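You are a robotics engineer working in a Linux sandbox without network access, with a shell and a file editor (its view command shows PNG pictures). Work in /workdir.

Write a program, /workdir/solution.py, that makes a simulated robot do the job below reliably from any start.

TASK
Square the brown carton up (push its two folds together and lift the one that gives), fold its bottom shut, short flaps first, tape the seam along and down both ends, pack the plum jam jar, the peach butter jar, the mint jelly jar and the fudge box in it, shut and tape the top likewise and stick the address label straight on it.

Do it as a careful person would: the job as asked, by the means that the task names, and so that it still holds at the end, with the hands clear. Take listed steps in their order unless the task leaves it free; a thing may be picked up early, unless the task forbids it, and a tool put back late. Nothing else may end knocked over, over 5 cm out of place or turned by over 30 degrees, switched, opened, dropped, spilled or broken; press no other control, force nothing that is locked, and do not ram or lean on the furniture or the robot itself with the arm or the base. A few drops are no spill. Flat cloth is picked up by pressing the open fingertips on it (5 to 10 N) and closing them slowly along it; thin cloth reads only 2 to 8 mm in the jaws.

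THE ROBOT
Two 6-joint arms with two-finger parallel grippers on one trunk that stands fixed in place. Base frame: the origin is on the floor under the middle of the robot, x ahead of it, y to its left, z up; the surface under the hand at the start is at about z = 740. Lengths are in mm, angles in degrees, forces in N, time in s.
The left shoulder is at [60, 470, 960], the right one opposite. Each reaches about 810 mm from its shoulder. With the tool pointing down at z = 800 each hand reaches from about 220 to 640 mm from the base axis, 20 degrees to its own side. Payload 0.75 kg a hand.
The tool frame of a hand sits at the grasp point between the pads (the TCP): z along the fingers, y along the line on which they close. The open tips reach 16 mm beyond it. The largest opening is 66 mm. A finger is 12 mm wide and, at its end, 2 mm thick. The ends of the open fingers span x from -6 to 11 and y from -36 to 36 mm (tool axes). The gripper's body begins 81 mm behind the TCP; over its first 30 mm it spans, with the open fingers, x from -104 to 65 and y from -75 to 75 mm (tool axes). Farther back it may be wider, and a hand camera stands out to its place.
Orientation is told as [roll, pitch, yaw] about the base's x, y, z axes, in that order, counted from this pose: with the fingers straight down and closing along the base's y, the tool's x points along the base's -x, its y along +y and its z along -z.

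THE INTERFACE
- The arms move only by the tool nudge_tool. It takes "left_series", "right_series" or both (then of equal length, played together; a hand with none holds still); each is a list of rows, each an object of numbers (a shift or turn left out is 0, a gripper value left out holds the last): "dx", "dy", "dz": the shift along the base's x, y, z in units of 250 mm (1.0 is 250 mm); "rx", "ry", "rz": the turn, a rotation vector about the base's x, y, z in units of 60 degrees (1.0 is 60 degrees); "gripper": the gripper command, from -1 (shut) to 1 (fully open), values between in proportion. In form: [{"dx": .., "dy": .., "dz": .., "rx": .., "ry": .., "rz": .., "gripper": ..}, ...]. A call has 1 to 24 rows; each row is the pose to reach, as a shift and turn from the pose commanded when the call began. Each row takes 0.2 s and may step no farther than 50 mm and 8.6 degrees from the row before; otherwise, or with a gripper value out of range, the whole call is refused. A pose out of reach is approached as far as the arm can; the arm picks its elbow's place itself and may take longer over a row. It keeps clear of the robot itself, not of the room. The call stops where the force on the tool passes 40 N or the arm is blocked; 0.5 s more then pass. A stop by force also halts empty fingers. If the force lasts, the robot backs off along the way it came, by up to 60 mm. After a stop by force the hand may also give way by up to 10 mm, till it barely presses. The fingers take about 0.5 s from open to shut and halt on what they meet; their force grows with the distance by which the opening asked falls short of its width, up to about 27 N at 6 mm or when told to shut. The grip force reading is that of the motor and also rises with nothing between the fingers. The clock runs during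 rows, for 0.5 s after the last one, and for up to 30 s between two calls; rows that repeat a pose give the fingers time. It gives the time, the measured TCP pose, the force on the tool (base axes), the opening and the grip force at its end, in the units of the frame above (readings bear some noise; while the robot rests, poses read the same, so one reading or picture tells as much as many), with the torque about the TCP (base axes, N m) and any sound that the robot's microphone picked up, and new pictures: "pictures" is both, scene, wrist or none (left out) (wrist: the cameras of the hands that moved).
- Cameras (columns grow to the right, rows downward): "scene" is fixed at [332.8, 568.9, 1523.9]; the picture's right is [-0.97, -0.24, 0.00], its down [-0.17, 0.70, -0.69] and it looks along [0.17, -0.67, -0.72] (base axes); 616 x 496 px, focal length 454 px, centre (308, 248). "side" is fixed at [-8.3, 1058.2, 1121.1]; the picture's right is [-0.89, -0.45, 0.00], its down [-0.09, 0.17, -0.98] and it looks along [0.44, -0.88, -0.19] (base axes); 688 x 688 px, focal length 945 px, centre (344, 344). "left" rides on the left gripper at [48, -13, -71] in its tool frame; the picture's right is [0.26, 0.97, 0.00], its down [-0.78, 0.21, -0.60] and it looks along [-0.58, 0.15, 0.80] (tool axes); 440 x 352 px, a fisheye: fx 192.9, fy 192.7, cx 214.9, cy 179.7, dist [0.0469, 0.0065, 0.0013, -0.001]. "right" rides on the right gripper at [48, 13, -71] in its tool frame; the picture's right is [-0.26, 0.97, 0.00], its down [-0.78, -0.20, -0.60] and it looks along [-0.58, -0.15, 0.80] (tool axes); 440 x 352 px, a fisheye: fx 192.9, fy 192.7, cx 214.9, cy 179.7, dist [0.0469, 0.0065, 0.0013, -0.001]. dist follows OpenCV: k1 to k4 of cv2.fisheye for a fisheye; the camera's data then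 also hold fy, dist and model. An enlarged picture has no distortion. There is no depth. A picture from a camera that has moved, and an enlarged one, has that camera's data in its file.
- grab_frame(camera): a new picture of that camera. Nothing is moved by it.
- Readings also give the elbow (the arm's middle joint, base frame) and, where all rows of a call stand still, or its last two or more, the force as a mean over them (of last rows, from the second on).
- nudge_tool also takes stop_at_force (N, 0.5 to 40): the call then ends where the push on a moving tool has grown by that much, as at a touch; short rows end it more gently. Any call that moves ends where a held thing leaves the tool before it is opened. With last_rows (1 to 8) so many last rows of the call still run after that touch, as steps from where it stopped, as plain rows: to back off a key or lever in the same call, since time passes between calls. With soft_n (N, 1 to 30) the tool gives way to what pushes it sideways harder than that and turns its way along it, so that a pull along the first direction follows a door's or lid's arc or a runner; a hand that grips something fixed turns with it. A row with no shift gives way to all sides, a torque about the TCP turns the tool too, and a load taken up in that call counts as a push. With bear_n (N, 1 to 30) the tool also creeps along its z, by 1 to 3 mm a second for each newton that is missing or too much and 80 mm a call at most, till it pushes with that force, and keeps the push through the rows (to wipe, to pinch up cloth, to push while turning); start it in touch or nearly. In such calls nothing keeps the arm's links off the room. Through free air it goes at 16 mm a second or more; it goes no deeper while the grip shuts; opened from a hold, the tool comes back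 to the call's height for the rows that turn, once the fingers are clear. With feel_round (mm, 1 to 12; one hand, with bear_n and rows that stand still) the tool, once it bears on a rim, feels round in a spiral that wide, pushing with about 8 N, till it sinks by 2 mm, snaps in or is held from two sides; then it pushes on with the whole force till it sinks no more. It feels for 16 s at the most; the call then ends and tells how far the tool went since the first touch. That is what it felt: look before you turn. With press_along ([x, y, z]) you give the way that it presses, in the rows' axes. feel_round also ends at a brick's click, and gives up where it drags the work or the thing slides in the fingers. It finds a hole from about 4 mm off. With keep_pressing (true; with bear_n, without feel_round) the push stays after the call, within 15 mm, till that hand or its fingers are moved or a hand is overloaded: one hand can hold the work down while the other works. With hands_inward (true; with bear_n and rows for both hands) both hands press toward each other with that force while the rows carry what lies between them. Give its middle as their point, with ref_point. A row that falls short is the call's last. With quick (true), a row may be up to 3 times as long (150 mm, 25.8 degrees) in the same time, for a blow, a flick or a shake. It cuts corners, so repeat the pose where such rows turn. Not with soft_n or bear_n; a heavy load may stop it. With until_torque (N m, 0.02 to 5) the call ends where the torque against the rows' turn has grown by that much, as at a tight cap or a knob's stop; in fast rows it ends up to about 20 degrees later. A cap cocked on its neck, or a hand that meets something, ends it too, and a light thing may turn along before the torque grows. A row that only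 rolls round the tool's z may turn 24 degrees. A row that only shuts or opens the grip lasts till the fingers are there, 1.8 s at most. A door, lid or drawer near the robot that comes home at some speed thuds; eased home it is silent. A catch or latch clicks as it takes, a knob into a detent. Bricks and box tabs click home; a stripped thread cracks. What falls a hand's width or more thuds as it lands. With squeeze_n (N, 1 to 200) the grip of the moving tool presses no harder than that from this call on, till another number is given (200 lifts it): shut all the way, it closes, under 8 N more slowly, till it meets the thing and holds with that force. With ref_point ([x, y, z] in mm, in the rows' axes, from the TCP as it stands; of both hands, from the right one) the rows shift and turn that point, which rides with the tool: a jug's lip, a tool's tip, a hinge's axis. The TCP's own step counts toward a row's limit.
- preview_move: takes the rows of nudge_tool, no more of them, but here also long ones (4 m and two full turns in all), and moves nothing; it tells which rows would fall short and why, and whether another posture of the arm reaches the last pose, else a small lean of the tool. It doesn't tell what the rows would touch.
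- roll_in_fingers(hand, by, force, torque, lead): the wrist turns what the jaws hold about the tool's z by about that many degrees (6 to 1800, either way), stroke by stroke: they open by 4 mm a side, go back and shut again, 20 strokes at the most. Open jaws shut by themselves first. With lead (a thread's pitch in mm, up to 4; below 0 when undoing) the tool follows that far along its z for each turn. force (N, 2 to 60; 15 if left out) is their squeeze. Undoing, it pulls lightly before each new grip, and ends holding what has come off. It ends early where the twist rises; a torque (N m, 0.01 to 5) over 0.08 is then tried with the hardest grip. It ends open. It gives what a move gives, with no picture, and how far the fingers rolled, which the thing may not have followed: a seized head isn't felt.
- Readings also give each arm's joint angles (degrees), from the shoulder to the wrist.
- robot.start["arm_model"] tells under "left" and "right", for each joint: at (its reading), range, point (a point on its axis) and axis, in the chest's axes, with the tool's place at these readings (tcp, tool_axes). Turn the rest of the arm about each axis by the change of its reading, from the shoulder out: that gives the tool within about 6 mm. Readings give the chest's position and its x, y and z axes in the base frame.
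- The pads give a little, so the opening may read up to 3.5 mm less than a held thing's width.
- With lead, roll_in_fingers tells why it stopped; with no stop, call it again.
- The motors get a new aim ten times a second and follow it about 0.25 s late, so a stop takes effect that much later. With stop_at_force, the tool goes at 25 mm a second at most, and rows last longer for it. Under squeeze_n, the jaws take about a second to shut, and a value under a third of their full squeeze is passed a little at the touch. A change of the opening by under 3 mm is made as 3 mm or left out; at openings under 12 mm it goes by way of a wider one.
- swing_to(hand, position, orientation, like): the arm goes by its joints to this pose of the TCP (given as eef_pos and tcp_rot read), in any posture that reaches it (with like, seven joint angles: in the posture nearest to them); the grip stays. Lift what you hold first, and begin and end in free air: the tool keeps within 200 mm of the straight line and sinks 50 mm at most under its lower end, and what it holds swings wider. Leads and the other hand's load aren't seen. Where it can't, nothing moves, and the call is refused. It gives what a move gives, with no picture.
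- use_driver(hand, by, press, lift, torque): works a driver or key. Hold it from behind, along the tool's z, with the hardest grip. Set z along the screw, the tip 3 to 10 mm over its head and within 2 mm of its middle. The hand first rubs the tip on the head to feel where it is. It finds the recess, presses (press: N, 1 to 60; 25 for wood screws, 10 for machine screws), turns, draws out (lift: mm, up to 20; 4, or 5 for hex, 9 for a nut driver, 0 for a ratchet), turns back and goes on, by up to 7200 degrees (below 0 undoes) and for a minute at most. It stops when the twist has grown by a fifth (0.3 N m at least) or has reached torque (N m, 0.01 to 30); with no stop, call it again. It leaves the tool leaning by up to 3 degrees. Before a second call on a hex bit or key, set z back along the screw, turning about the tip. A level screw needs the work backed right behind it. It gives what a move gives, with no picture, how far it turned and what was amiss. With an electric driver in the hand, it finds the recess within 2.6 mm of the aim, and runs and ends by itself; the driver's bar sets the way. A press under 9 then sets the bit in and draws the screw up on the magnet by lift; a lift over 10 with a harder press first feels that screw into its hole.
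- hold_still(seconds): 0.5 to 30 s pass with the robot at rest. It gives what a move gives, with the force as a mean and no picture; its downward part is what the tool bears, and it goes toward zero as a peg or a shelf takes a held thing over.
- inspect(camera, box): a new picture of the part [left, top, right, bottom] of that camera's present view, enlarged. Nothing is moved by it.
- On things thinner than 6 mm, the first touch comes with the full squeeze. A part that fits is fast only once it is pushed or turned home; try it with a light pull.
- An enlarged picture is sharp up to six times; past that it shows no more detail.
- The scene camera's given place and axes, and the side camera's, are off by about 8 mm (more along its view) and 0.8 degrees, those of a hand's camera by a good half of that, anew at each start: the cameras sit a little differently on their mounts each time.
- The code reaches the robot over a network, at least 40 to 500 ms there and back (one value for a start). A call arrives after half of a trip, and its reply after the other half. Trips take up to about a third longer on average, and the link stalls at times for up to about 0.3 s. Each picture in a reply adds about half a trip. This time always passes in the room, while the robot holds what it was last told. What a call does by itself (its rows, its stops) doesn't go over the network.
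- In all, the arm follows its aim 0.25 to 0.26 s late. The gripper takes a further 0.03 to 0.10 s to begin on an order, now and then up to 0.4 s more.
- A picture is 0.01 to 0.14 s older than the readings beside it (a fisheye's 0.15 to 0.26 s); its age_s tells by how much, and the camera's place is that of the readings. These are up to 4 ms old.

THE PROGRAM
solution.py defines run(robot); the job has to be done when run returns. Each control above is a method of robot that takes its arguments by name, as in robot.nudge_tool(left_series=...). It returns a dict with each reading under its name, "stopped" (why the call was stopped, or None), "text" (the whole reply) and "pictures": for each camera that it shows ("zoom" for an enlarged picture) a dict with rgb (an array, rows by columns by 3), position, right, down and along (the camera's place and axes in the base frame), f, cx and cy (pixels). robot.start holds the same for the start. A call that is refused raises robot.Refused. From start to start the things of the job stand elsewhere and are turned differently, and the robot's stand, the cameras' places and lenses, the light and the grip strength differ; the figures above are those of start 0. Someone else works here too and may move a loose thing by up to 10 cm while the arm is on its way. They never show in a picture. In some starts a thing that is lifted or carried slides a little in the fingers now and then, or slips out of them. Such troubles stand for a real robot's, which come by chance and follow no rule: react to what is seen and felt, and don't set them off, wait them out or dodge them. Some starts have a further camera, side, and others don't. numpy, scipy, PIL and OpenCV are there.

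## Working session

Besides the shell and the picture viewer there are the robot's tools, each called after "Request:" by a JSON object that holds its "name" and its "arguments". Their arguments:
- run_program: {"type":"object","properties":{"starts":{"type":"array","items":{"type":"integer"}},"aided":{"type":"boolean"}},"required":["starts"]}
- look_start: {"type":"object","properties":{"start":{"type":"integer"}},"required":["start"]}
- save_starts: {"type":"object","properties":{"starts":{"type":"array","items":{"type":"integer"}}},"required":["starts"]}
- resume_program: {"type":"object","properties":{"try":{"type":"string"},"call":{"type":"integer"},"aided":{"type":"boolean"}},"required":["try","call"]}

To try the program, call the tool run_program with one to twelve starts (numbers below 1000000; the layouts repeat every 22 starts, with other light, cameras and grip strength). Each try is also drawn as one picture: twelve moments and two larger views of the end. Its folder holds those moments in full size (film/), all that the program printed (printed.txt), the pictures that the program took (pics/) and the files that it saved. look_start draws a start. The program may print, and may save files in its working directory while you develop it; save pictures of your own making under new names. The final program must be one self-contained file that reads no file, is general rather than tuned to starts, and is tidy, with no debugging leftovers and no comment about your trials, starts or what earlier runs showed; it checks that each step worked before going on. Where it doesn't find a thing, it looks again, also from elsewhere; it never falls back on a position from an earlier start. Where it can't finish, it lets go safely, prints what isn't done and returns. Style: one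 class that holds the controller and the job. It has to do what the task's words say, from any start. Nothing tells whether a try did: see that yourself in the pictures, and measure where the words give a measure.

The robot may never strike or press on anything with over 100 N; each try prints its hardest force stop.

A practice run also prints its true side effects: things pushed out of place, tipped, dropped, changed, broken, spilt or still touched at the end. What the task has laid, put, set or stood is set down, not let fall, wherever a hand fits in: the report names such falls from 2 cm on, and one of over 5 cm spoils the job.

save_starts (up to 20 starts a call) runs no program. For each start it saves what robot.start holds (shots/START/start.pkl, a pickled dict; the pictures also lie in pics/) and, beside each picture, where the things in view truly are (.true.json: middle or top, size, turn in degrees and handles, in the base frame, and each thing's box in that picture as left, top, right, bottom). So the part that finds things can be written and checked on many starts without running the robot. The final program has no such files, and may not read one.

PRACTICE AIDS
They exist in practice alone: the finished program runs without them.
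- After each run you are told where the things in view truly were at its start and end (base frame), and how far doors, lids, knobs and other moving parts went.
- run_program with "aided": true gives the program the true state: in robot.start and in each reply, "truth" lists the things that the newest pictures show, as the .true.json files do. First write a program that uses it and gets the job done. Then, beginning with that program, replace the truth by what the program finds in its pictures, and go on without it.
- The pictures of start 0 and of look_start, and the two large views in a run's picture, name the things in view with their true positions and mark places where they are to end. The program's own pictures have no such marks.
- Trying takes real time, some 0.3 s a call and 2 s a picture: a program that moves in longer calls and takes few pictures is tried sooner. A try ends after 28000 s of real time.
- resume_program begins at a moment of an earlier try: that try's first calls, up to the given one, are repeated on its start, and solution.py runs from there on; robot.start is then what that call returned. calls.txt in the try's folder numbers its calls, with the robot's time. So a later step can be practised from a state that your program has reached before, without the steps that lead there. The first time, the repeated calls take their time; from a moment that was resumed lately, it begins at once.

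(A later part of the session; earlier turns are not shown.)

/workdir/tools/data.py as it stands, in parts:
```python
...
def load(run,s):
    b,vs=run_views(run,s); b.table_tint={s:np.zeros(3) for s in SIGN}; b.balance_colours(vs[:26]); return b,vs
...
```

```bash
cd /workdir && cat src/k_open.py src/m_pack.py
```

```text
    # ------------------------------------------------------------------ opening the carton

    def at(self, x, y, z, rot, *opening):
        """Fingertips at a place in the carton's frame."""
        centre, yaw = self.things[CARTON]
        return tips_at(centre + rz(yaw) @ vec(x, y, z), rz(yaw) @ rot, *opening)

    def gap(self):
        """The y of the gun's left side and of the feeder's right side."""
        (gun, _), (feeder, yaw) = self.things[GUN], self.things[FEEDER]
        return gun[1] + 65, feeder[1] - np.abs(cos_sin(yaw)).sum() * 60

    def work_place(self):
        """Where the carton stands for taping and packing."""
        low, high = self.gap()
        return vec(400, max(min(-5, high - 190), low + 130, -35), 0)

    @staticmethod
    def on_fold(k, inward, z, lean=None):
        """Place and attitude of open fingers at the flat carton's left (1) or right (-1) fold."""
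        lean = 14.5 - 1.5 * k if lean is None else lean
        return 0, k * (HALF_FLAT - inward), z + 10.5 * cos_sin(lean)[1], hand(-k * 90, 90 - lean)

    def next_stop(self, yaw):
        """Where the flat carton is slid to: far turns are made where there is most room."""
        place, heading = self.flat_place
        if abs(yaw - heading) > 58:
            return vec(430, sum(self.gap()) / 2, TABLE), yaw + np.sign(heading - yaw) * 58
        return place, heading

    def fold_room(self, centre, yaw):
        """How clear of gun and feeder the flat carton is, with a hand beside each fold."""
        shape = np.vstack([rectangle(122, 174), rectangle(70, 110)] + [
            hand_outline(side, tips_at(vec(x, y, z), rot), 66)
            for side, k in SIGN.items() for x, y, z, rot in [self.on_fold(k, -12, 0)]])
        return self.clearance(shape @ rz(yaw).T + centre, (CARTON,) + ITEMS)

    def plan_squaring(self):
        """Chooses where the flat carton is to lie, and notes what it sweeps on its way there."""
        self.flat_place = min(
            ((vec(x, y, TABLE), yaw) for x, y, yaw in itertools.product(
                range(375, 511, 15), range(-120, 161, 8), range(-15, 16, 5))),
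            key=lambda place: (5 * max(0, 15 - self.fold_room(*place)) + abs(place[0][0] - 450) / 6
                               + abs(place[0][1]) / 10 + abs(place[1]) / 2))
        centre, yaw = self.things[CARTON]
        self.swept = rectangle(122, 240) @ rz(self.flat_place[1]).T + self.flat_place[0]
        while True:
            place, heading = self.next_stop(yaw)
            self.swept = np.vstack([self.swept] + [
                rectangle(122, 174) @ rz(yaw + (heading - yaw) * t).T + centre + (place - centre) * t
                for t in np.linspace(.2, 1, 5)])
            centre, yaw = place, heading
            if yaw == self.flat_place[1]:
                return

    def line_up_flat(self):
        """Slides the flat carton, under both hands, to where its folds can be got at."""
        for _ in range(12):
            centre, yaw = self.find_carton('flat')
            place, heading = self.next_stop(yaw)
            shift, turn = place - centre, heading - yaw
            self.trace('room', round(self.fold_room(centre, yaw)), place, heading)
            if (abs(turn) < 7 and np.linalg.norm(shift) < 20
                    and self.fold_room(centre, yaw) > min(9, self.fold_room(place, heading) - 4)):
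                return
            if abs(turn) < 8 and np.linalg.norm(shift) < 20:  # the soft arms take up much of a small drag
                shift, turn = shift * 1.7, turn * 1.7

            def spot(k, t, z):
                point = centre + shift * t + rz(turn * (t - .5)) @ Y * k * 72 + Z * z
                return within_reach(SIDE[k], tips_at(point, hand(-k * 90, 70), 0))

            self.both(lambda k: [spot(k, 0, 130), spot(k, 0, 30)])
            self.settle(*SIGN)
            self.both(lambda k: [spot(k, 0, 1)], speed=40)
            self.both(lambda k: [spot(k, t, 1) for t in (.25, .5, .75, 1)], speed=50)
            self.trace('dragged')
            self.both(lambda k: [spot(k, 1, 18)], speed=15)
            self.both(lambda k: [spot(k, 1, 130)])
        raise Unfinished('the flat carton would not slide into place')

    def fold(self, k, inward, z, lean=None):
        return self.at(*self.on_fold(k, inward, z + self.floor[k], lean), 66)

    def over_fold(self, inward, z, lean, depth=14):
        """The right fingers against their fold, with the tips some way below it."""
        c, s = cos_sin(FINGER_TAPER - lean)
        return within_reach('right', self.fold(-1, inward - depth * s, z - depth * c, lean))

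    def raised(self, k, angle, z=8, off=0):
        """A hand at its fold when the short walls have risen by this angle."""
        c, s = cos_sin(angle)
        if k > 0:
            return self.fold(k, 6 + z * c / s - off, z, max(13, angle - 39))
        return self.over_fold(9 + 145 * (1 - c) - off, 4 + 145 * s,
                              np.interp(angle, (38, 56, 90), (6, -3, -10)), np.clip(angle - 32, 6, 14))

    def feel_floor(self, *sides):
        """Touches the table beside the flat carton's folds, to know its height for each hand."""
        self.floor = {1: 0, -1: 0}
        self.move(**{s: [self.fold(SIGN[s], 0, 130), self.fold(SIGN[s], -15, 16)] for s in sides})
        self.settle(*sides)
        self.move(**{s: [self.fold(SIGN[s], -15, -5)] for s in sides}, speed=30)
        self.floor.update({SIGN[s]: self.pose(s)[0][2] - self.fold(SIGN[s], 0, 0)[0][2] for s in sides})
        self.trace('floor', vec(*self.floor.values()))

    def break_flat(self):
        """Pushes the folds together and lifts the right one. False if the walls stay flat.

        They give only when the fingertips meet the folds at their very hinges: the left one on
        the table, the right one a few millimetres over it. Too high, they ride over the fold.
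        """
        def pushing(k, inward, lift=0):
            return self.fold(k, inward, .3 if k > 0 else self.fold_height + lift)

        self.feel_floor(*SIGN)
        self.both(lambda k: [self.fold(k, -17, 12), pushing(k, -9)], speed=30)
        self.settle(*SIGN, within=.6)
        self.both(lambda k: [pushing(k, -3)], speed=25)
        self.settle(*SIGN, within=.6)
        self.both(lambda k: [pushing(k, 0), pushing(k, 9, 4)], speed=25)
        flat = self.span()
        self.trace('flat', round(flat))
        if flat > 2 * HALF_FLAT - 5:
            self.both(lambda k: [pushing(k, 10, 28), pushing(k, 19, 28), pushing(k, 19, 68)], speed=20)
        self.trace('gave', round(flat - self.span()), self.fold_height)
        if 3 < flat - self.span() < 21:
            return True
        self.fold_height += -1 if self.span() < 2 * HALF_FLAT - 5 else .8
        self.both(lambda k: [pushing(k, 6, 3), pushing(k, -12, 3), self.fold(k, -12, 130)], speed=50)
        return False

    def take_folds(self, angle):
        """Brings the hands to the folds of a carton that stands partly open."""
        centre, yaw = self.things[CARTON]
        self.things[CARTON] = centre - rz(yaw) @ Y * 72, yaw
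        self.feel_floor('left')
        point, rot, opening = self.raised(-1, angle, off=25)
        self.go('right', within_reach('right', (point + Z * 80, rot, opening)))
        self.both(lambda k: [self.raised(k, angle, .3, 20)], speed=50)
        self.settle(*SIGN, within=1)
        self.both(lambda k: [self.raised(k, angle, .3)], speed=25)

    def bend_over(self, begun):
        """Raises the walls, slides the carton to the middle and bends them past square."""
        def bent(k, angle):
            c, s = cos_sin(angle)
            if k > 0:
                return self.fold(k, 6 + 200 * (1 - c), 6 + 200 * s, 51 + angle * .3)
            return self.over_fold(154 - min(angle, 10) / 2, 149, angle * .48 - 10)

        self.both(lambda k: [self.raised(k, max(angle, begun), .3) for angle in (38, 47, 56)], speed=50)
        self.both(lambda k: [self.raised(k, 62)])
        low, high = self.gap()
        middle = vec(455, np.clip(0, low + 145, high - 240), TABLE)
        self.things[CARTON] = middle - Y * 72, 0
        self.both(lambda k: [self.raised(k, 62)], speed=50, turn=15)
        self.both(lambda k: [self.raised(k, angle) for angle in (71, 80, 90)]
                  + [bent(k, angle) for angle in (4, 10, 20, 30, 40, 50)], speed=50)
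        self.trace('bent')
        self.both(lambda k: [bent(k, angle) for angle in (40, 30, 20, 10, 0)], speed=60)
        self.move(left=[self.shifted('left', vec(0, 25, 10)), self.shifted('left', vec(0, 50, 170))],
                  right=[self.shifted('right', vec(0, -50, 0)), self.shifted('right', vec(0, -70, 70))],
                  speed=80)
        self.shape, self.things[CARTON] = 'tube', (middle, 0)

    def square_up(self):
        self.find_carton('tube')
        if self.skew < 28:
            return True
        if self.skew < 78:
            self.take_folds(90 - self.skew)
            self.bend_over(90 - self.skew)
        else:
            self.line_up_flat()
            if self.break_flat():
                self.bend_over(30)
        return False

    def stand_up(self):
        """Takes the open carton by both short bottom flaps and stands it on its top end."""
        centre, yaw = self.find_carton('tube', 'inverted')
        if self.shape == 'inverted':
            return True
        middle = centre + rz(yaw) @ (rx(self.skew) @ Z * HALF_WIDTH + Z * 1.5)
        place = self.work_place() * (0, .5, 0) + X * 390

        def flap(k, t, height, back=0, *opening):
            axes = rz(yaw * (1 - t)) @ ry(90 * t)
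            skewed = axes @ rx(self.skew * max(1 - 2 * t, 0))
            rot = axes @ hand(0, 17 + back / 9)
            point = middle + (place - middle) * min(1.5 * t, 1)
            point = vec(*point[:2], height) + axes @ Y * k * HALF_LENGTH + skewed @ vec(-85, 0, 30)
            return (point - rot[:, 2] * back, rot) + opening

        for side, k in SIGN.items():
            self.swing(side, flap(k, 0, middle[2] + 80, 70), flap(k, 0, middle[2]), flap(k, 1, 878))
        self.both(lambda k: [flap(k, 0, middle[2], 60, 50)])
        self.settle(*SIGN)
        self.both(lambda k: [flap(k, 0, middle[2])], speed=70)
        self.both(lambda k: [flap(k, 0, middle[2], 0, 0)], hold=4)
        self.trace('pinched')
        expect(all(.8 < self.opening(side) < 8 for side in SIGN), 'a short flap was not gripped')
        self.both(lambda k: [flap(k, t, z) for t, z in ((.17, 860), (.45, 888), (.72, 895), (1, 878))],
                  speed=100)
        self.both(lambda k: [flap(k, 1, 858)], speed=40)
        self.trace('stood')
        self.both(lambda k: [flap(k, 1, 861, 0, 40)], hold=3)
        self.move(**{side: [self.shifted(side, Z * 10), within_reach(side, self.shifted(side, Z * 75))]
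                     for side in SIGN})
        self.shape, self.things[CARTON] = 'inverted', (place, -90)
        return False

    def crease(self):
        """Bends both short bottom flaps right in and holds them there, so that they stay shut."""
        def straddle(k, out, z, lean, opening):
            return self.at(-k * out, 7, z - 4, rz(90) @ rx(-k * lean) @ DOWN, opening)

        def push(k, angle, radius, lean, off=0):
            out, z = on_flap(HALF_LENGTH, angle, radius, off)
            c, s = cos_sin(lean)
            return straddle(k, out + 30 * c, z - 30 * s, lean, 60)

        # The light carton slides unless both flaps push back alike, or one hand holds it first.
        near, far = self.bends[2:]
        turns = [(1, -1)] if abs(near - far) < 25 else [(1,), (-1,)] if near > far else [(-1,), (1,)]
        self.both(lambda k: [push(k, 0, 120, 20, 30), push(k, 0, 50, 20, 25)])
        self.settle(*SIGN)
        for hands in turns:
            self.move(**{SIDE[k]: [push(k, *way) for way in (
                (0, 50, 20), (25, 50, 15), (50, 46, 10), (75, 42, 5), (100, 38, 5), (125, 35, 5))]
                for k in hands}, speed=60)
            self.trace('pushed')
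            for opening in (30, 16, 8, 8):
                with contextlib.suppress(Slipped):
                    self.move(**{SIDE[k]: [straddle(k, 104 - opening / 2, -25, 5, opening)]
                                 for k in hands}, speed=30, hold=1)
        self.call(self.robot.hold_still, seconds=min(8 + 10 * self.tries, 30))
        self.trace('creased')
        self.both(lambda k: [straddle(k, 85, -22, 5, 60), straddle(k, 85, 50, 10, 60),
                             straddle(k, 100, 110, 15, 60)], speed=60)

    def fold_short_flaps(self):
        self.find_carton('inverted')
        if min(self.bends[2:]) > 89 - 3 * self.tries:
            return True
        self.crease()
        return False

    # ------------------------------------------------------------------ packing

    def grasp(self, name, heading, flatter):
        """The pose that holds an item, and the one to come at it from.

        A jar is come at level, so that the fingers centre it, the box from above.
        """
        box, rot = name == FUDGE, hand(heading, PACK_PITCH - flatter)
        point = (vec(*self.things[name][0][:2], TABLE + (31 if box else 51))
                 + rz(heading) @ X * 6 * box - rot[:, 2] * 8)
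        return (point, rot), (point - 45 * unit(rot[:, 2] * (1, 1, box or flatter < 0)), rot)

    def strain(self, name, side, poses, opening=66, spare=5):
        """How awkward a pose at a thing and the one to come from are, and how tight the room is."""
        joints = [self.postures(side, pose)[0] for pose in poses]
        if reach(side, *poses[0]) > 600 - 2 * spare or min(map(joint_room, joints)) < spare:
            return math.inf
        outline = np.vstack([hand_outline(side, pose, opening) for pose in poses])
        inside = self.inside(poses[0][0])
        room = min(self.clearance(outline, [name] + [CARTON] * inside), outline[:, 2].min() - TABLE + 10,
                   np.maximum(outline[:, 0] - PLATFORM[0], outline[:, 2] - PLATFORM[1]).min())
        if inside:  # the flaps above the walls give way
            local = (outline - self.things[CARTON][0]) @ rz(self.things[CARTON][1])
            within = local[:, 2].clip(0) / 4 - outside(local, 0, 0, HALF_LENGTH, HALF_WIDTH, 0)
            room = min(room, np.maximum(within, local[:, 2] - 74).min())
        return (4 * max(0, 15 - room) + 2 * max(0, 22 - min(q[4] for q in joints))
                + (max(abs(q[3]) for q in joints) + abs(joints[0][5]) + reach(side, poses[0][0], DOWN)) / 20)

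    def grasp_cost(self, name, side, heading, flatter):
        return (self.strain(name, side, self.grasp(name, heading, flatter))
                + 2 * abs(flatter) + 25 * self.askew(name, heading))

    def askew(self, name, heading):
        return name == FUDGE and abs(wrap(self.things[name][1] - heading, 180)) > 7

    def jars_of(self, side):
        """The jars that an arm has packed, or that stand on its side for it to pack."""
        return {jar for jar in JARS if self.packed.get(jar) == side
                or self.things[jar][0][1] * SIGN[side] > 100 and jar not in self.packed}

    def choose_grasp(self, name):
        """The arm, and the heading and flatness of its hand, that suit an item best."""
        sides = [side for side in SIGN if name == FUDGE or len(self.jars_of(side) - {name}) < 2]
        ways = itertools.product(sides, wrap(self.things[name][1] + np.arange(0, 360, 15)),
                                 (0, 8, 16, 28, -28))
        way = min(ways, key=lambda way: self.grasp_cost(name, *way))
        if self.grasp_cost(name, *way) == math.inf:
            raise Unfinished(f'the {name} is out of reach')
        return way

    def holds(self, side, name):
        return abs(self.opening(side) - WIDTHS[name] + 1) < (4 if name in JARS else 6)

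    def come_to(self, name, side, near, flipped=False):
        """Brings the open hand to a pose near a thing, looking on the way whether that stays put."""
        point, rot = near()
        self.swing(side, within_reach(side, (vec(*point[:2], 925), rot)), flipped=flipped)
        self.grip(side, 66)
        if not self.still_there(name, side):
            return False
        point, rot = near()
        self.go(side, within_reach(side, (vec(*point[:2], max(point[2], 838)), rot)))
        if not self.still_there(name, side):
            return False
        self.go(side, within_reach(side, near()))
        self.settle(side)
        return True

    def turn_box(self, side, heading):
        """Turns the fudge box where it lies, till it points along a heading."""
        def pose(turned, up=0):
            centre, yaw = self.things[FUDGE]
            turn = wrap(heading - yaw, 180)
            rot = within_reach(side, (centre, hand(wrap(yaw + turn / 2, 180) + turn * (turned - .5))))[1]
            return tips_at(vec(*centre[:2], TABLE + 19 + up), rot)

        if self.come_to(FUDGE, side, lambda: pose(0, 45)):
            self.go(side, pose(0), speed=40)
            self.grip(side, 0, squeeze_n=8)
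            self.go(side, pose(.3), pose(.6), pose(1))
            self.trace('turned', heading)
            self.let_go(side, 66)
            self.things[FUDGE] = self.things[FUDGE][0], heading

    def pick(self, name):
        """Takes an item up. Gives the arm, and the heading and flatness of its hand."""
        for _ in range(6):
            side, heading, flatter = self.choose_grasp(name)
            if self.askew(name, heading):
                self.turn_box(side, heading)
            elif (self.come_to(name, side, lambda: self.grasp(name, heading, flatter)[1])
                  and not self.askew(name, heading)):
                break
            self.rise(side)
        else:
            raise Mishap(f'the {name} could not be got at')
        grasp = self.grasp(name, heading, flatter)[0]
        self.go(side, grasp, speed=60)
        self.grip(side, 0, squeeze_n=10 if name == FUDGE else 200)
        self.trace('picked', name, heading, flatter)
        expect(self.holds(side, name), f'the {name} was not gripped')
        self.payload[side], self.held, self.way_back = .1 if name == FUDGE else .2, (name, side), [grasp]
        foot = vec(*self.things[name][0][:2], TABLE)
        aside = max([0 * X] + [rz(a) @ X * 10 for a in range(0, 360, 45)],
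                    key=lambda shift: min(40, self.clearance((foot + shift)[None], [name])))
        self.carry(self.shifted(side, aside + Z * 15), speed=40)
        return side, heading, flatter

    def carry(self, *waypoints, speed=150):
        """Moves the held item on, noting the way back and checking that it is still held."""
        name, side = self.held
        for waypoint in waypoints:
            self.go(side, within_reach(side, waypoint), speed=speed)
            self.way_back.insert(0, self.goal(side))
            expect(self.holds(side, name), f'the {name} slipped')

    def carry_over(self, end, turn):
        """Lifts the held item and takes it level to a pose, turning by this angle on the way."""
        point, rot = self.goal(self.held[1])
        lifted = vec(*point[:2], end[0][2])
        self.carry((lifted, rot), ((lifted + end[0]) / 2, rz(turn / 2) @ rot), end)

    def set_down(self, point, opening):
        name, side = self.held
        self.lower(side, point[2])
        self.trace('down')
        expect(self.holds(side, name) and math.dist(self.pose(side)[0], point) < 16,
               f'the {name} did not get to its place')
        self.let_go(side, opening)
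        self.held = None

    def in_lane(self, name, centre):
        """Whether an item here would be in the way of the work on the carton."""
        if centre[0] < 605 and abs(centre[1] - self.work_place()[1]) < 270:
            return True
        return self.shape == 'flat' and block_distance(self.swept, BLOCKS[name], centre, 0) < 25

    def free_spot(self, name, side):
        """A bare place aside, handy for this arm and near the item."""
        centre = self.things[name][0]
        spots = [vec(x, y * SIGN[side], TABLE) for x in range(420, 641, 20) for y in range(200, 561, 20)]
        return min(spots, key=lambda spot: (
            1000 * (self.in_lane(name, spot) or not self.is_bare(spot))
            + 10 * max(0, 90 - self.clearance(spot[None], [name]))
            + abs(np.linalg.norm((spot - SHOULDER[side])[:2]) - 550)
            + np.linalg.norm(spot - centre) / 5))

    def set_aside(self, name, side, heading, flatter):
        """Carries the held item to a free spot and turns it for a good grasp."""
        old, spot = self.things[name], self.free_spot(name, side)

        def cost(new):
            self.things[name] = spot, new
            return (self.grasp_cost(name, side, new, flatter) + self.grasp_cost(name, side, new, 0)
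                    + abs(new - heading) / 15)

        new = min(range(-90, 91, 15), key=cost)
        point, rot = self.grasp(name, new, flatter)[0]
        self.things[name] = old
        self.trace('! aside', name, spot)
        self.carry_over((point + Z * 95, rot), new - heading)
        self.carry((point + Z * 15, rot))
        self.set_down(point - Z, 66)
        self.things[name] = spot, new
        self.rise(side)

    def clear_lane(self):
        self.widen_gap()
        self.plan_squaring()
        for name in ITEMS:
            if self.in_lane(name, self.things[name][0]):
                self.set_aside(name, *self.pick(name))
        return True

    def put_in(self, name, side, heading):
        """Takes the held item in at the far side, where the hand fits, and over to its slot."""
        (centre, yaw), k = self.things[CARTON], SIGN[side]
        level = self.way_back[-1][0][2] + 7

        def place(x, y):
            return centre + rz(yaw) @ vec(x, -k * y, 0)

        def pose(x, y, above, turn):
            rot = hand(yaw - k * (90 - turn), PACK_PITCH)
            return within_reach(side, (vec(*(place(x, y) - rot[:, 2] * 8)[:2], level + above), rot))

        jars = list(self.packed.values()).count(side)
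        if name == FUDGE:
            entry, x, y, turn = 31, 6 * (jars == 1), 27, 0
        else:
            entry, x, y, turn = 37, 120 * jars - 60, 36, 90 * jars - 45
        self.carry_over(pose(0, entry, 200, 0), yaw - k * 90 - heading)
        self.carry(pose(0, entry, 178, 0), speed=60)
        self.settle(side, within=3)
        self.carry(pose(0, entry, 48, 0), speed=70)
        self.trace('in')
        self.carry(pose(x, y, 8, turn), speed=40)
        self.set_down(pose(x, y, -2, turn)[0], WIDTHS[name] + 8)
        self.packed[name], self.things[name] = side, (place(x, y), yaw + 90)
        self.go(side, pose(x * .8, entry, 35, turn * .8), pose(0, entry, 55, 0), speed=50)
        self.go(side, pose(0, entry, 150, 0))
        self.shift(side, vec(-40, k * 170, 20), 66)

    def pack(self, name):
        if name not in self.packed:
            self.find_carton('upright')
            side, heading, flatter = self.pick(name)
            if flatter:
                self.set_aside(name, side, heading, flatter)
            else:
                self.put_in(name, side, heading)
        return name in self.packed

    def put_item_back(self):
        """After a mishap: takes the item back the way it came."""
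        side, (point, rot) = self.held[1], self.way_back.pop()
        self.go(side, *self.way_back, (point + Z * 8, rot), speed=70)
        self.lower(side, point[2] - 1)
        self.let_go(side, 66)
        self.held = None
```

```bash
cd /workdir && cat src/n_shut.py src/o_tape.py src/p_label.py
```

```text
    # ------------------------------------------------------------------ folding

    def hold_short_flaps(self):
        """Folds both short flaps in; the right hand's open fingers end up one on each."""
        def near(angle, out=0):
            x, z = on_flap(HALF_LENGTH, angle, 45, out)
            return self.at(-x, 18, z - 4, hand(-15, 45), 0)

        def far(angle, out=0):
            x, z = on_flap(HALF_LENGTH, angle, min(52 + angle / 3, 66), out)
            return self.at(x - 33, -14, z - 4, hand(90, 55 + min(angle, 90) / 5, 180), 66)

        for side, (point, rot, opening) in (('left', near(0, 25)), ('right', far(0, 25))):
            self.swing(side, within_reach(side, (point + Z * 70, rot)))
            self.go(side, (point, rot, opening))
        self.settle('left', 'right')
        self.move(left=[near(a) for a in (0, 15, 30, 45, 60, 75, 90, 98)],
                  right=[far(a) for a in (0, 10, 20, 30, 40, 50, 60, 70)], speed=50)
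        self.trace('near')
        self.go('right', far(85), far(100), speed=40)
        self.trace('far')
        self.go('left', near(80), near(70, 30), self.at(-170, 60, 120, hand(-15, 45)), speed=80)
        self.trace('both')

    def left_flap(self, angle, out=0):
        y, z = on_flap(HALF_WIDTH, angle, 56, out)
        return self.at(-20, y, z + 3, HOLDING, 0)

    def right_flap(self, angle, out=0):
        y, z = on_flap(HALF_WIDTH, angle, 54, out)
        return self.at(-62, -y, z + 3, hand(108, 50, 180), 0)

    def fold_long_flaps(self, *sides):
        """Pushes the long flaps on these sides down, till the hands rest on the top."""
        flaps = {side: self.left_flap if side == 'left' else self.right_flap for side in sides}
        for side, flap in flaps.items():
            point, rot, _ = flap(0, 25)
            self.swing(side, within_reach(side, (point + Z * 70, rot)))
            self.go(side, flap(0, 25))
        self.settle(*sides)
        self.move(**{side: [flap(a) for a in (0, 15, 30, 45, 60, 75, 90, 112 if side == 'left' else 105)]
                     for side, flap in flaps.items()}, speed=50)
        self.trace('folded', *sides)
        expect(all(4 < self.give(side) < 32 for side in sides), 'a long flap would not fold')

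    def hold_seam(self):
        """The left hand goes from its flap across the seam and holds both; the right lets go."""
        self.go('left', self.left_flap(75), self.at(-20, 0, 22, HOLDING), self.at(-20, -17, 12, HOLDING),
                self.at(-20, -17, -26, HOLDING), speed=50)
        self.go('right', self.right_flap(80, 20), self.at(-62, -120, 100, hand(108, 50, 180), 50))
        self.trace('hold')
        self.find_carton(self.shape, sides=['right'])
        expect(14 < self.give('left') < 39 and self.bends[1] > 45, 'the long flaps were not held down')

    def shut_top(self):
        """Ends with the left hand across the seam, holding both long flaps."""
        if self.bends[0] < 25:
            self.hold_short_flaps()
            self.fold_long_flaps('left')
            self.shift('right', Z * 100)
        else:
            self.fold_long_flaps('left')
        self.fold_long_flaps('right')
        self.hold_seam()

    def pinch(self, angle, back=0, *opening):
        """The left hand on the near end of the left long flap, which is bent by this angle."""
        x, y, z = Y * HALF_WIDTH + rx(angle) @ vec(-70 - back, 0, 48)
        return self.at(x, y, z, rx(angle) @ hand(0, 8), *opening)

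    def turn_carton(self, heading):
        """Takes the carton by its left long flap to the work place. Gives the flap's angle."""
        (start, yaw), bend = self.things[CARTON], self.bends[0] * (self.bends[0] > 12)
        place, path = self.work_place() + Z * start[2], []
        for t in np.linspace(1, 0, 7):
            self.things[CARTON] = start + (place - start) * t, yaw + (heading - yaw) * t
            path.insert(0, self.pinch(bend))
        point, rot = self.pinch(bend, 70)
        self.swing('left', (point + Z * 40, rot), *path)
        self.go('left', self.pinch(bend, 50, 44 - bend / 4))
        self.settle('left')
        self.go('left', self.pinch(bend), speed=60)
        self.grip('left', 0)
        self.trace('pinched')
        expect(.8 < self.opening('left') < 8, 'the long flap was not gripped')
        self.go('left', *path, speed=60, turn=20)
        self.things[CARTON] = place, heading
        self.trace('turned')
        return bend

    def leave_flap(self, angle):
        self.go('left', self.pinch(angle, 0, 30), self.pinch(angle), self.pinch(angle, 60), speed=50)
        self.shift('left', vec(0, 40, 60), 0)

    def shut_bottom(self):
        """Turns the carton by one long flap, folds the other, then that one, and holds both."""
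        centre, yaw = self.things[CARTON]
        placed = max(math.dist(centre[:2], self.work_place()[:2]) / 3, abs(yaw - SEAM)) < 11 + 2 * self.tries
        if self.bends[0] > 62 or placed and min(self.bends[:2]) > 25:
            self.fold_long_flaps(*SIGN)
            return self.hold_seam()
        if self.tries and max(self.bends[:2]) < 25:
            if yaw > -75:
                self.leave_flap(self.turn_carton(-90))
                self.find_carton('inverted')
            self.crease()
            self.find_carton('inverted')
        bend = self.turn_carton(SEAM)
        self.find_carton('inverted', sides=['right'])
        self.fold_long_flaps('right')
        self.go('left', *[self.pinch(a) for a in (0, 20, 40, 60, 72) if a >= bend], self.pinch(45), speed=50)
        self.trace('rolled')
        self.leave_flap(45)
        self.swing('left', self.at(-20, 90, 110, HOLDING))
        self.go('left', self.left_flap(40, 15), self.left_flap(45), self.left_flap(60), speed=50)
        return self.hold_seam()

    def on_wall(self, k, place, angle, second, lift=0, y=69):
        """Open fingertips on a long wall of the carton, tipped by `angle` from bottom up.

        They hold only while they stand nearly square to the wall, so they ride with it.
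        """
        centre, yaw = place
        c, s = cos_sin(angle)
        axes = rz(yaw) @ ry(-angle)
        middle = vec(*centre[:2], TABLE + 86 * abs(c) + 103 * s + lift)
        return tips_at(middle + axes @ vec(52, k * y, 0 if second else 63),
                       axes @ ry(180 * second) @ hand(-k * 90, 11), 66)

    def flip_place(self):
        """Where the hands have room to set the carton down the right way up."""
        def cost(place):
            hands = [hand_outline(side, self.on_wall(k, place, 180, 1, 0, 80), 66)
                     for side, k in SIGN.items()]
            return (3 * max(0, 12 - self.clearance(np.vstack(hands), [CARTON]))
                    + np.linalg.norm(place[0] - self.work_place()))

        return min(((self.work_place() + (x, y, 0), SEAM + 3) for x in (0, -10, -20)
                    for y in range(-25, 26, 5)), key=cost)

    def tip_over(self, before, after):
        """Squeezes the carton between both hands and gives it a quarter turn."""
        start, place, second = self.find_carton(before, after), self.flip_place(), before == 'lying'
        if self.shape == after:
            return True

        def wall(k, t, lift=0, y=69):
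            between = [a + (b - a) * t for a, b in zip(start, place)]
            return self.on_wall(k, between, 90 * (second + t), second, lift, y)

        for side, k in SIGN.items():
            self.swing(side, wall(k, 0, 60, 110), wall(k, 0), wall(k, .5), wall(k, 1))
        self.both(lambda k: [wall(k, 0, 0, 92)])
        self.settle(*SIGN)
        self.both(lambda k: [wall(k, 0, 3)], speed=30)
        self.trace('squeezed')
        expect(140 < self.span() < 175, 'the carton was not held between the hands')
        grip = np.mean([self.pose(side)[0][2] - wall(k, 0)[0][2] for side, k in SIGN.items()])
        self.both(lambda k: [wall(k, t, 22) for t in np.linspace(0, 1, 7)], speed=70, turn=25)
        self.trace('turned', round(grip, 1))
        self.move(**{side: [self.shifted(side, Z * (wall(k, 1, grip - 2)[0][2] - self.pose(side)[0][2]))]
                     for side, k in SIGN.items()}, speed=30)
        self.trace('set down')
        self.both(lambda k: [wall(k, 1, 0, 88), wall(k, 1, 60, 100), wall(k, 1, 110, 150)], speed=80)
        self.shape, self.things[CARTON] = after, place
        return False

    # ------------------------------------------------------------------ taping

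    def gun_lying(self, raised=0, up=0):
        """The hand on the gun's handle, with the gun lying (0) or stood up on its roller (1).

        While the table bears the roller, the gun's weight can't turn it in the fingers.
        """
        centre, yaw = self.things[GUN]
        end = ROLLER - Z * 29
        axes = rz(yaw - 25 * raised) @ ry(36 * raised**2) @ rx(90 * raised)
        rest = vec(*centre[:2], TABLE + 29 + 13 * math.hypot(*axes[:2, 2]) + up)
        point = rest + rz(yaw) @ (end - GUN_CENTRE) + axes @ (self.gun_grip[0] - end)
        return point, axes @ self.gun_grip[1]

    def grip_gun(self):
        def handle(back=50):
            rot = self.gun_lying(.11)[1]
            return self.gun_lying()[0] - rot[:, 2] * back, rot

        self.gun_grip = GUN_GRIP
        for _ in range(4):
            if self.come_to(GUN, 'right', handle, flipped=True):
                self.go('right', handle(30) + (50,), handle(0), speed=60)
                self.grip('right', 0)
                if self.holds('right', GUN):
                    return
                self.leave_gun()
        raise Mishap('the tape gun could not be gripped')

    def leave_gun(self):
        self.let_go('right', 60)
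        self.shift('right', -130 * self.goal('right')[1][:, 2])

    def widen_gap(self):
        """Slides the gun aside for the time being, where it leaves too little room to work in."""
        low, high = self.gap()
        centre, yaw = self.things[GUN]
        side = rectangle(154, 62, 20) @ rz(yaw).T + (*centre[:2], TABLE)
        shift = 0
        while (high - low + shift < 480
               and self.clearance(side - Y * (shift + 5), (CARTON, GUN)) > 18):
            shift += 5
        if shift > 25:
            self.grip_gun()
            self.shift('right', -Y * shift, speed=40)
            self.put(GUN, self.things[GUN][0] - Y * shift, self.things[GUN][1])
            self.leave_gun()
            self.still_there(GUN, 'right')

    def take_gun(self):
        self.grip_gun()
        self.payload['right'], self.held, self.gun_place = .45, (GUN, 'right'), self.things[GUN]
        self.go('right', *[self.gun_lying(t) for t in np.linspace(.2, 1, 9)], turn=25)
        self.go('right', self.gun_lying(1, 30), self.gun_lying(1, self.things[CARTON][0][2] - 660))
        expect(self.holds('right', GUN), 'the tape gun slipped')

    def put_gun_back(self):
        if self.shape == 'upright':
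            self.put(GUN, *self.gun_home)
        self.go('right', self.gun_lying(1, self.things[CARTON][0][2] - 660))
        self.measure_gun()
        self.go('right', self.gun_lying(1, 30))
        self.settle('right', within=3)
        self.go('right', self.gun_lying(1), speed=40)
        self.go('right', *[self.gun_lying(t) for t in np.linspace(.9, .11, 9)], turn=25)
        self.held = None
        self.leave_gun()

    def roller_at(self, x, z, pitch, twist=0):
        """The hand that puts the roller here over the seam; a twist of the wrist presses it on."""
        centre, yaw = self.things[CARTON]
        axes = rz(yaw) @ ry(pitch) @ rx(90)
        point = centre + rz(yaw) @ vec(x, 0, z) + axes @ (self.gun_grip[0] - ROLLER)
        return point, rz(yaw) @ ry(pitch + twist) @ rx(90) @ self.gun_grip[1]

    def roll(self, *places, speed=30):
        self.go('right', *[self.roller_at(*place) for place in places], speed=speed, turn=15)
        self.tape_report(places[-1])

    def roller_push(self):
        """The level force at the roller, along the seam, that would explain the wrist's torque."""
        point, rot = self.pose('right')
        lever = rot @ self.gun_grip[1].T @ (ROLLER - self.gun_grip[0])
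        return self.torque('right') @ rz(self.things[CARTON][1])[:, 1] / lever[2] * 1000

    def roll_on_wall(self, k, heights, pitch):
        """Rolls along the far (1) or near (-1) end wall, pressing hard enough for the tape to take."""
        free, twist, push = self.roller_push(), 20, 5.7 if k > 0 else 8
        self.roll((k * 116, heights[0], pitch), speed=50)
        for z in heights:
            self.roll((k * 110, z, pitch, k * twist))
            while k * (self.roller_push() - free) < push and twist < 32:
                twist += 4
                self.roll((k * 110, z, pitch, k * twist))
        return k * twist

    def press_on_top(self, x, z, pitch):
        """Rolls to a place on the seam; gives the height to aim at for the right pressure."""
        self.roll((x, z, pitch), speed=40)
        return np.clip(z + self.give('right') - 22, -22, 0)

    def laid(self):
        """The stretches of tape that were heard to come off the roll since it last parted."""
        return ' '.join(self.sounds).split('snap')[-1].count('rip')

    def start_strip(self):
        """Lays the tape up the far end and round onto the top. Gives the height to go on at."""
        self.roll((160, 100, 50), (155, 80, 68), (150, 55, 84), speed=100)
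        self.measure_gun()
        self.roll((145, -45, 84), speed=80)
        self.settle('right', within=3)
        self.sounds = []
        self.roll_on_wall(1, (-45, -32, -20, -6), 84)
        far = self.laid()
        self.roll((116, -6, 84))
        self.measure_gun()
        self.roll((116, 26, 86))
        self.settle('right', within=6)
        if far >= 2:
            self.roll((92, 24, 88))
            z = self.press_on_top(84, 4, 88)
            z = self.press_on_top(76, z, 88)
            z = self.press_on_top(55, z, 88)
            if self.laid() > far:
                return z
            self.roll((55, 55, 86))
        self.roll((150, 55, 84), (160, 100, 50), speed=80)
        raise Mishap('the tape would not take')

    def tape_seam(self):
        """One strip up the far end, along the seam and down the near end. True if it ran unbroken."""
        z = self.start_strip()
        self.trace('! begun', self.laid())
        self.go('left', self.shifted('left', Z * 55), self.at(-20, 50, 40, HOLDING),
                self.at(-20, 50, -26, HOLDING), speed=60)
        self.trace('hold')
        self.sounds = []
        z = self.press_on_top(-20, z, 86)
        z = self.press_on_top(-75, z, 84)
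        self.roll((-100, z, 82), (-128, z + 5, 78))
        top = self.laid()
        self.roll((-132, -14, 40))
        self.measure_gun()
        self.roll((-132, -14, 40))
        self.settle('right', within=3)
        twist = self.roll_on_wall(-1, (-14, -32, -52), 40)
        whole = ' '.join(self.sounds).split('snap')[0].count('rip')
        for pitch in (47, 54, 60, 66):
            self.roll((-110, -52, pitch, twist))
            if self.sounds[-1:] == ['snap']:
                break
        self.roll((-125, -52, 48), (-150, -50, 48), (-150, 50, 48), speed=60)
        self.go('left', self.shifted('left', Z * 70), self.shifted('left', vec(30, 100, 100)))
        self.roll((0, 120, 45), speed=100)
        self.trace('! taped', top, whole)
        return top >= 3 and whole >= top + 2

    def seal(self, shape, shut):
        """Shuts the upper end of the carton and tapes it."""
        centre, yaw = self.find_carton(shape)
        taped = self.locate(TAPES[shape], self.views, centre, (6, 12), [yaw])[0] > .55
        self.trace('! tape', round(self.locate(TAPES[shape], self.views, centre, (6, 12), [yaw])[0], 2))
        if taped and self.taped == shape:
            return True
        if taped:
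            self.bends = np.full(4, 90)
        shut()
        self.take_gun()
        self.taped = shape if self.tape_seam() else None
        self.put_gun_back()
        return False

    # ------------------------------------------------------------------ labelling

    @staticmethod
    def label_corner(heading):
        """Where the fingertips go on the label, so that the fingers keep off the feeder."""
        return vec(min(-49, -38.5 + .15 * heading), 22, 0)

    def label_pinch(self, heading, pitch, up=0, back=0):
        """The left hand on the corner of the label that stands out from the feeder."""
        centre, yaw = self.things[LABEL]
        axes = rz(yaw + 90)
        point = centre + axes @ (self.label_corner(heading) + Z * up - rz(heading) @ X * back)
        return tips_at(point, axes @ hand(heading, pitch, -90))

    def take_label(self):
        """Peels the label off the feeder. Gives the hand's heading against the label's length."""
        def cost(way):
            poses = [self.label_pinch(*way, 0, back) for back in (0, 30)]
            wrists = [point - rot[:, 2] * HAND for point, rot in poses]
            room = min(max(x - 205, z - 930) for x, _, z in wrists)
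            joints = min(joint_room(self.postures('left', pose)[0])
                         for pose in poses + [self.label_pinch(*way, 110, 60)])
            return 4 * max(0, 20 - room) + 5 * max(0, 14 - joints) + abs(way[0] + 70) + 3 * way[1]

        self.search(LABEL, 'left')
        heading, pitch = min(itertools.product(range(-90, -39, 10), (15, 25, 35)), key=cost)
        self.swing('left', self.label_pinch(heading, pitch, 110, 60), self.label_pinch(heading, pitch),
                   self.at(-49, 51, 20, hand(heading, 15, -90)))
        self.go('left', self.label_pinch(heading, pitch, 55, 35) + (24 if pitch < 20 else 30,))
        expect(self.still_there(LABEL, 'left'), 'the label had moved')
        self.go('left', self.label_pinch(heading, pitch, 0, 30))
        self.settle('left')
        self.go('left', self.label_pinch(heading, pitch), speed=30)
        self.grip('left', 0)
        self.trace('label', heading, pitch)
        point, rot = self.goal('left')
        room = np.clip((point - rot[:, 2] * HAND)[0] - 235, 0, 60)
        back = rz(self.things[LABEL][1]) @ -Y * room
        self.go('left', *[self.shifted('left', back * part + Z * up)
                          for part, up in ((0, 15), (.35, 40), (1, 80), (1, 130))], speed=30)
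        return heading

    def stick_label(self):
        """Lays the label on the left top flap, along the seam, and presses it on."""
        centre, yaw = self.find_carton('upright')
        found = self.locate(STUCK, self.views, centre, (50, 60), yaw + np.arange(-110, -69, 10))
        self.trace('! stuck', round(found[0], 2), rz(-yaw) @ (found[1] - centre), found[2] + 90 - yaw)
        if found[0] > LIKENESS[STUCK]:
            return True
        heading = self.take_label()

        def laid(z, pitch, droop):
            return self.at(*self.label_corner(heading) + (0, 27, z), ry(-droop) @ hand(heading, pitch, -90))

        def dab(x, y, z):
            return self.at(x, y, z, hand(90, 60), 50)

        self.swing('right', dab(0, -60, 150)[:2])
        self.go('left', laid(105, 8, 15))
        self.settle('left')
        self.go('left', laid(40, 8, 15), laid(25, 8, 12), laid(14, 12, 5), laid(7, 15, 0), speed=30)
        self.go('right', dab(22, 22, 30))
        self.go('right', dab(22, 22, -6), speed=40)
        self.trace('pressed')
        self.grip('left', 14)
        self.shift('left', -40 * self.goal('left')[1][:, 2], speed=30)
        self.shift('left', vec(0, 60, 100), 66)
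        for x, y in ((22, 57), (22, 5), (-22, 5), (-22, 30), (-22, 57)):
            self.go('right', self.shifted('right', Z * 26), dab(x, y, 20), dab(x, y, -6), speed=70)
        self.shift('right', vec(0, -80, 120), 66)
        return False
```

```bash
cd /workdir && ls runs/089_start183 runs/086_start134 | head -30; python3 - <<'P'
import pickle,glob
for f in sorted(glob.glob('/workdir/runs/086_start134/views*.pkl')):
    d=pickle.load(open(f,'rb'))
    last=None
    for v in d['views']:
        t=v['truth'].get('red tape gun')
        if t and (last is None or t['centre']!=last): print(f[-10:],round(v['time']),v['step'],t['centre'],t['yaw'],t['tilt'],t.get('handles')); last=t['centre']
P
```

```text
runs/086_start134:
calls.txt
film
film.png
log.txt
pics
printed.txt
solution.py
state.txt
views.pkl
views1.pkl

runs/089_start183:
calls.txt
film
film.png
pics
printed.txt
solution.py
/views.pkl 8 survey [489.0, -263.0, 769.0] 6.0 0 [[397.0, -290.0, 769.0]]
/views.pkl 568 bottom [572.0, -71.0, 1103.0] -10.0 91 [[548.0, -63.0, 1195.0]]
views1.pkl 731 bottom [752.0, -147.0, 789.0] 133.0 90 [[815.0, -215.0, 772.0]]
```

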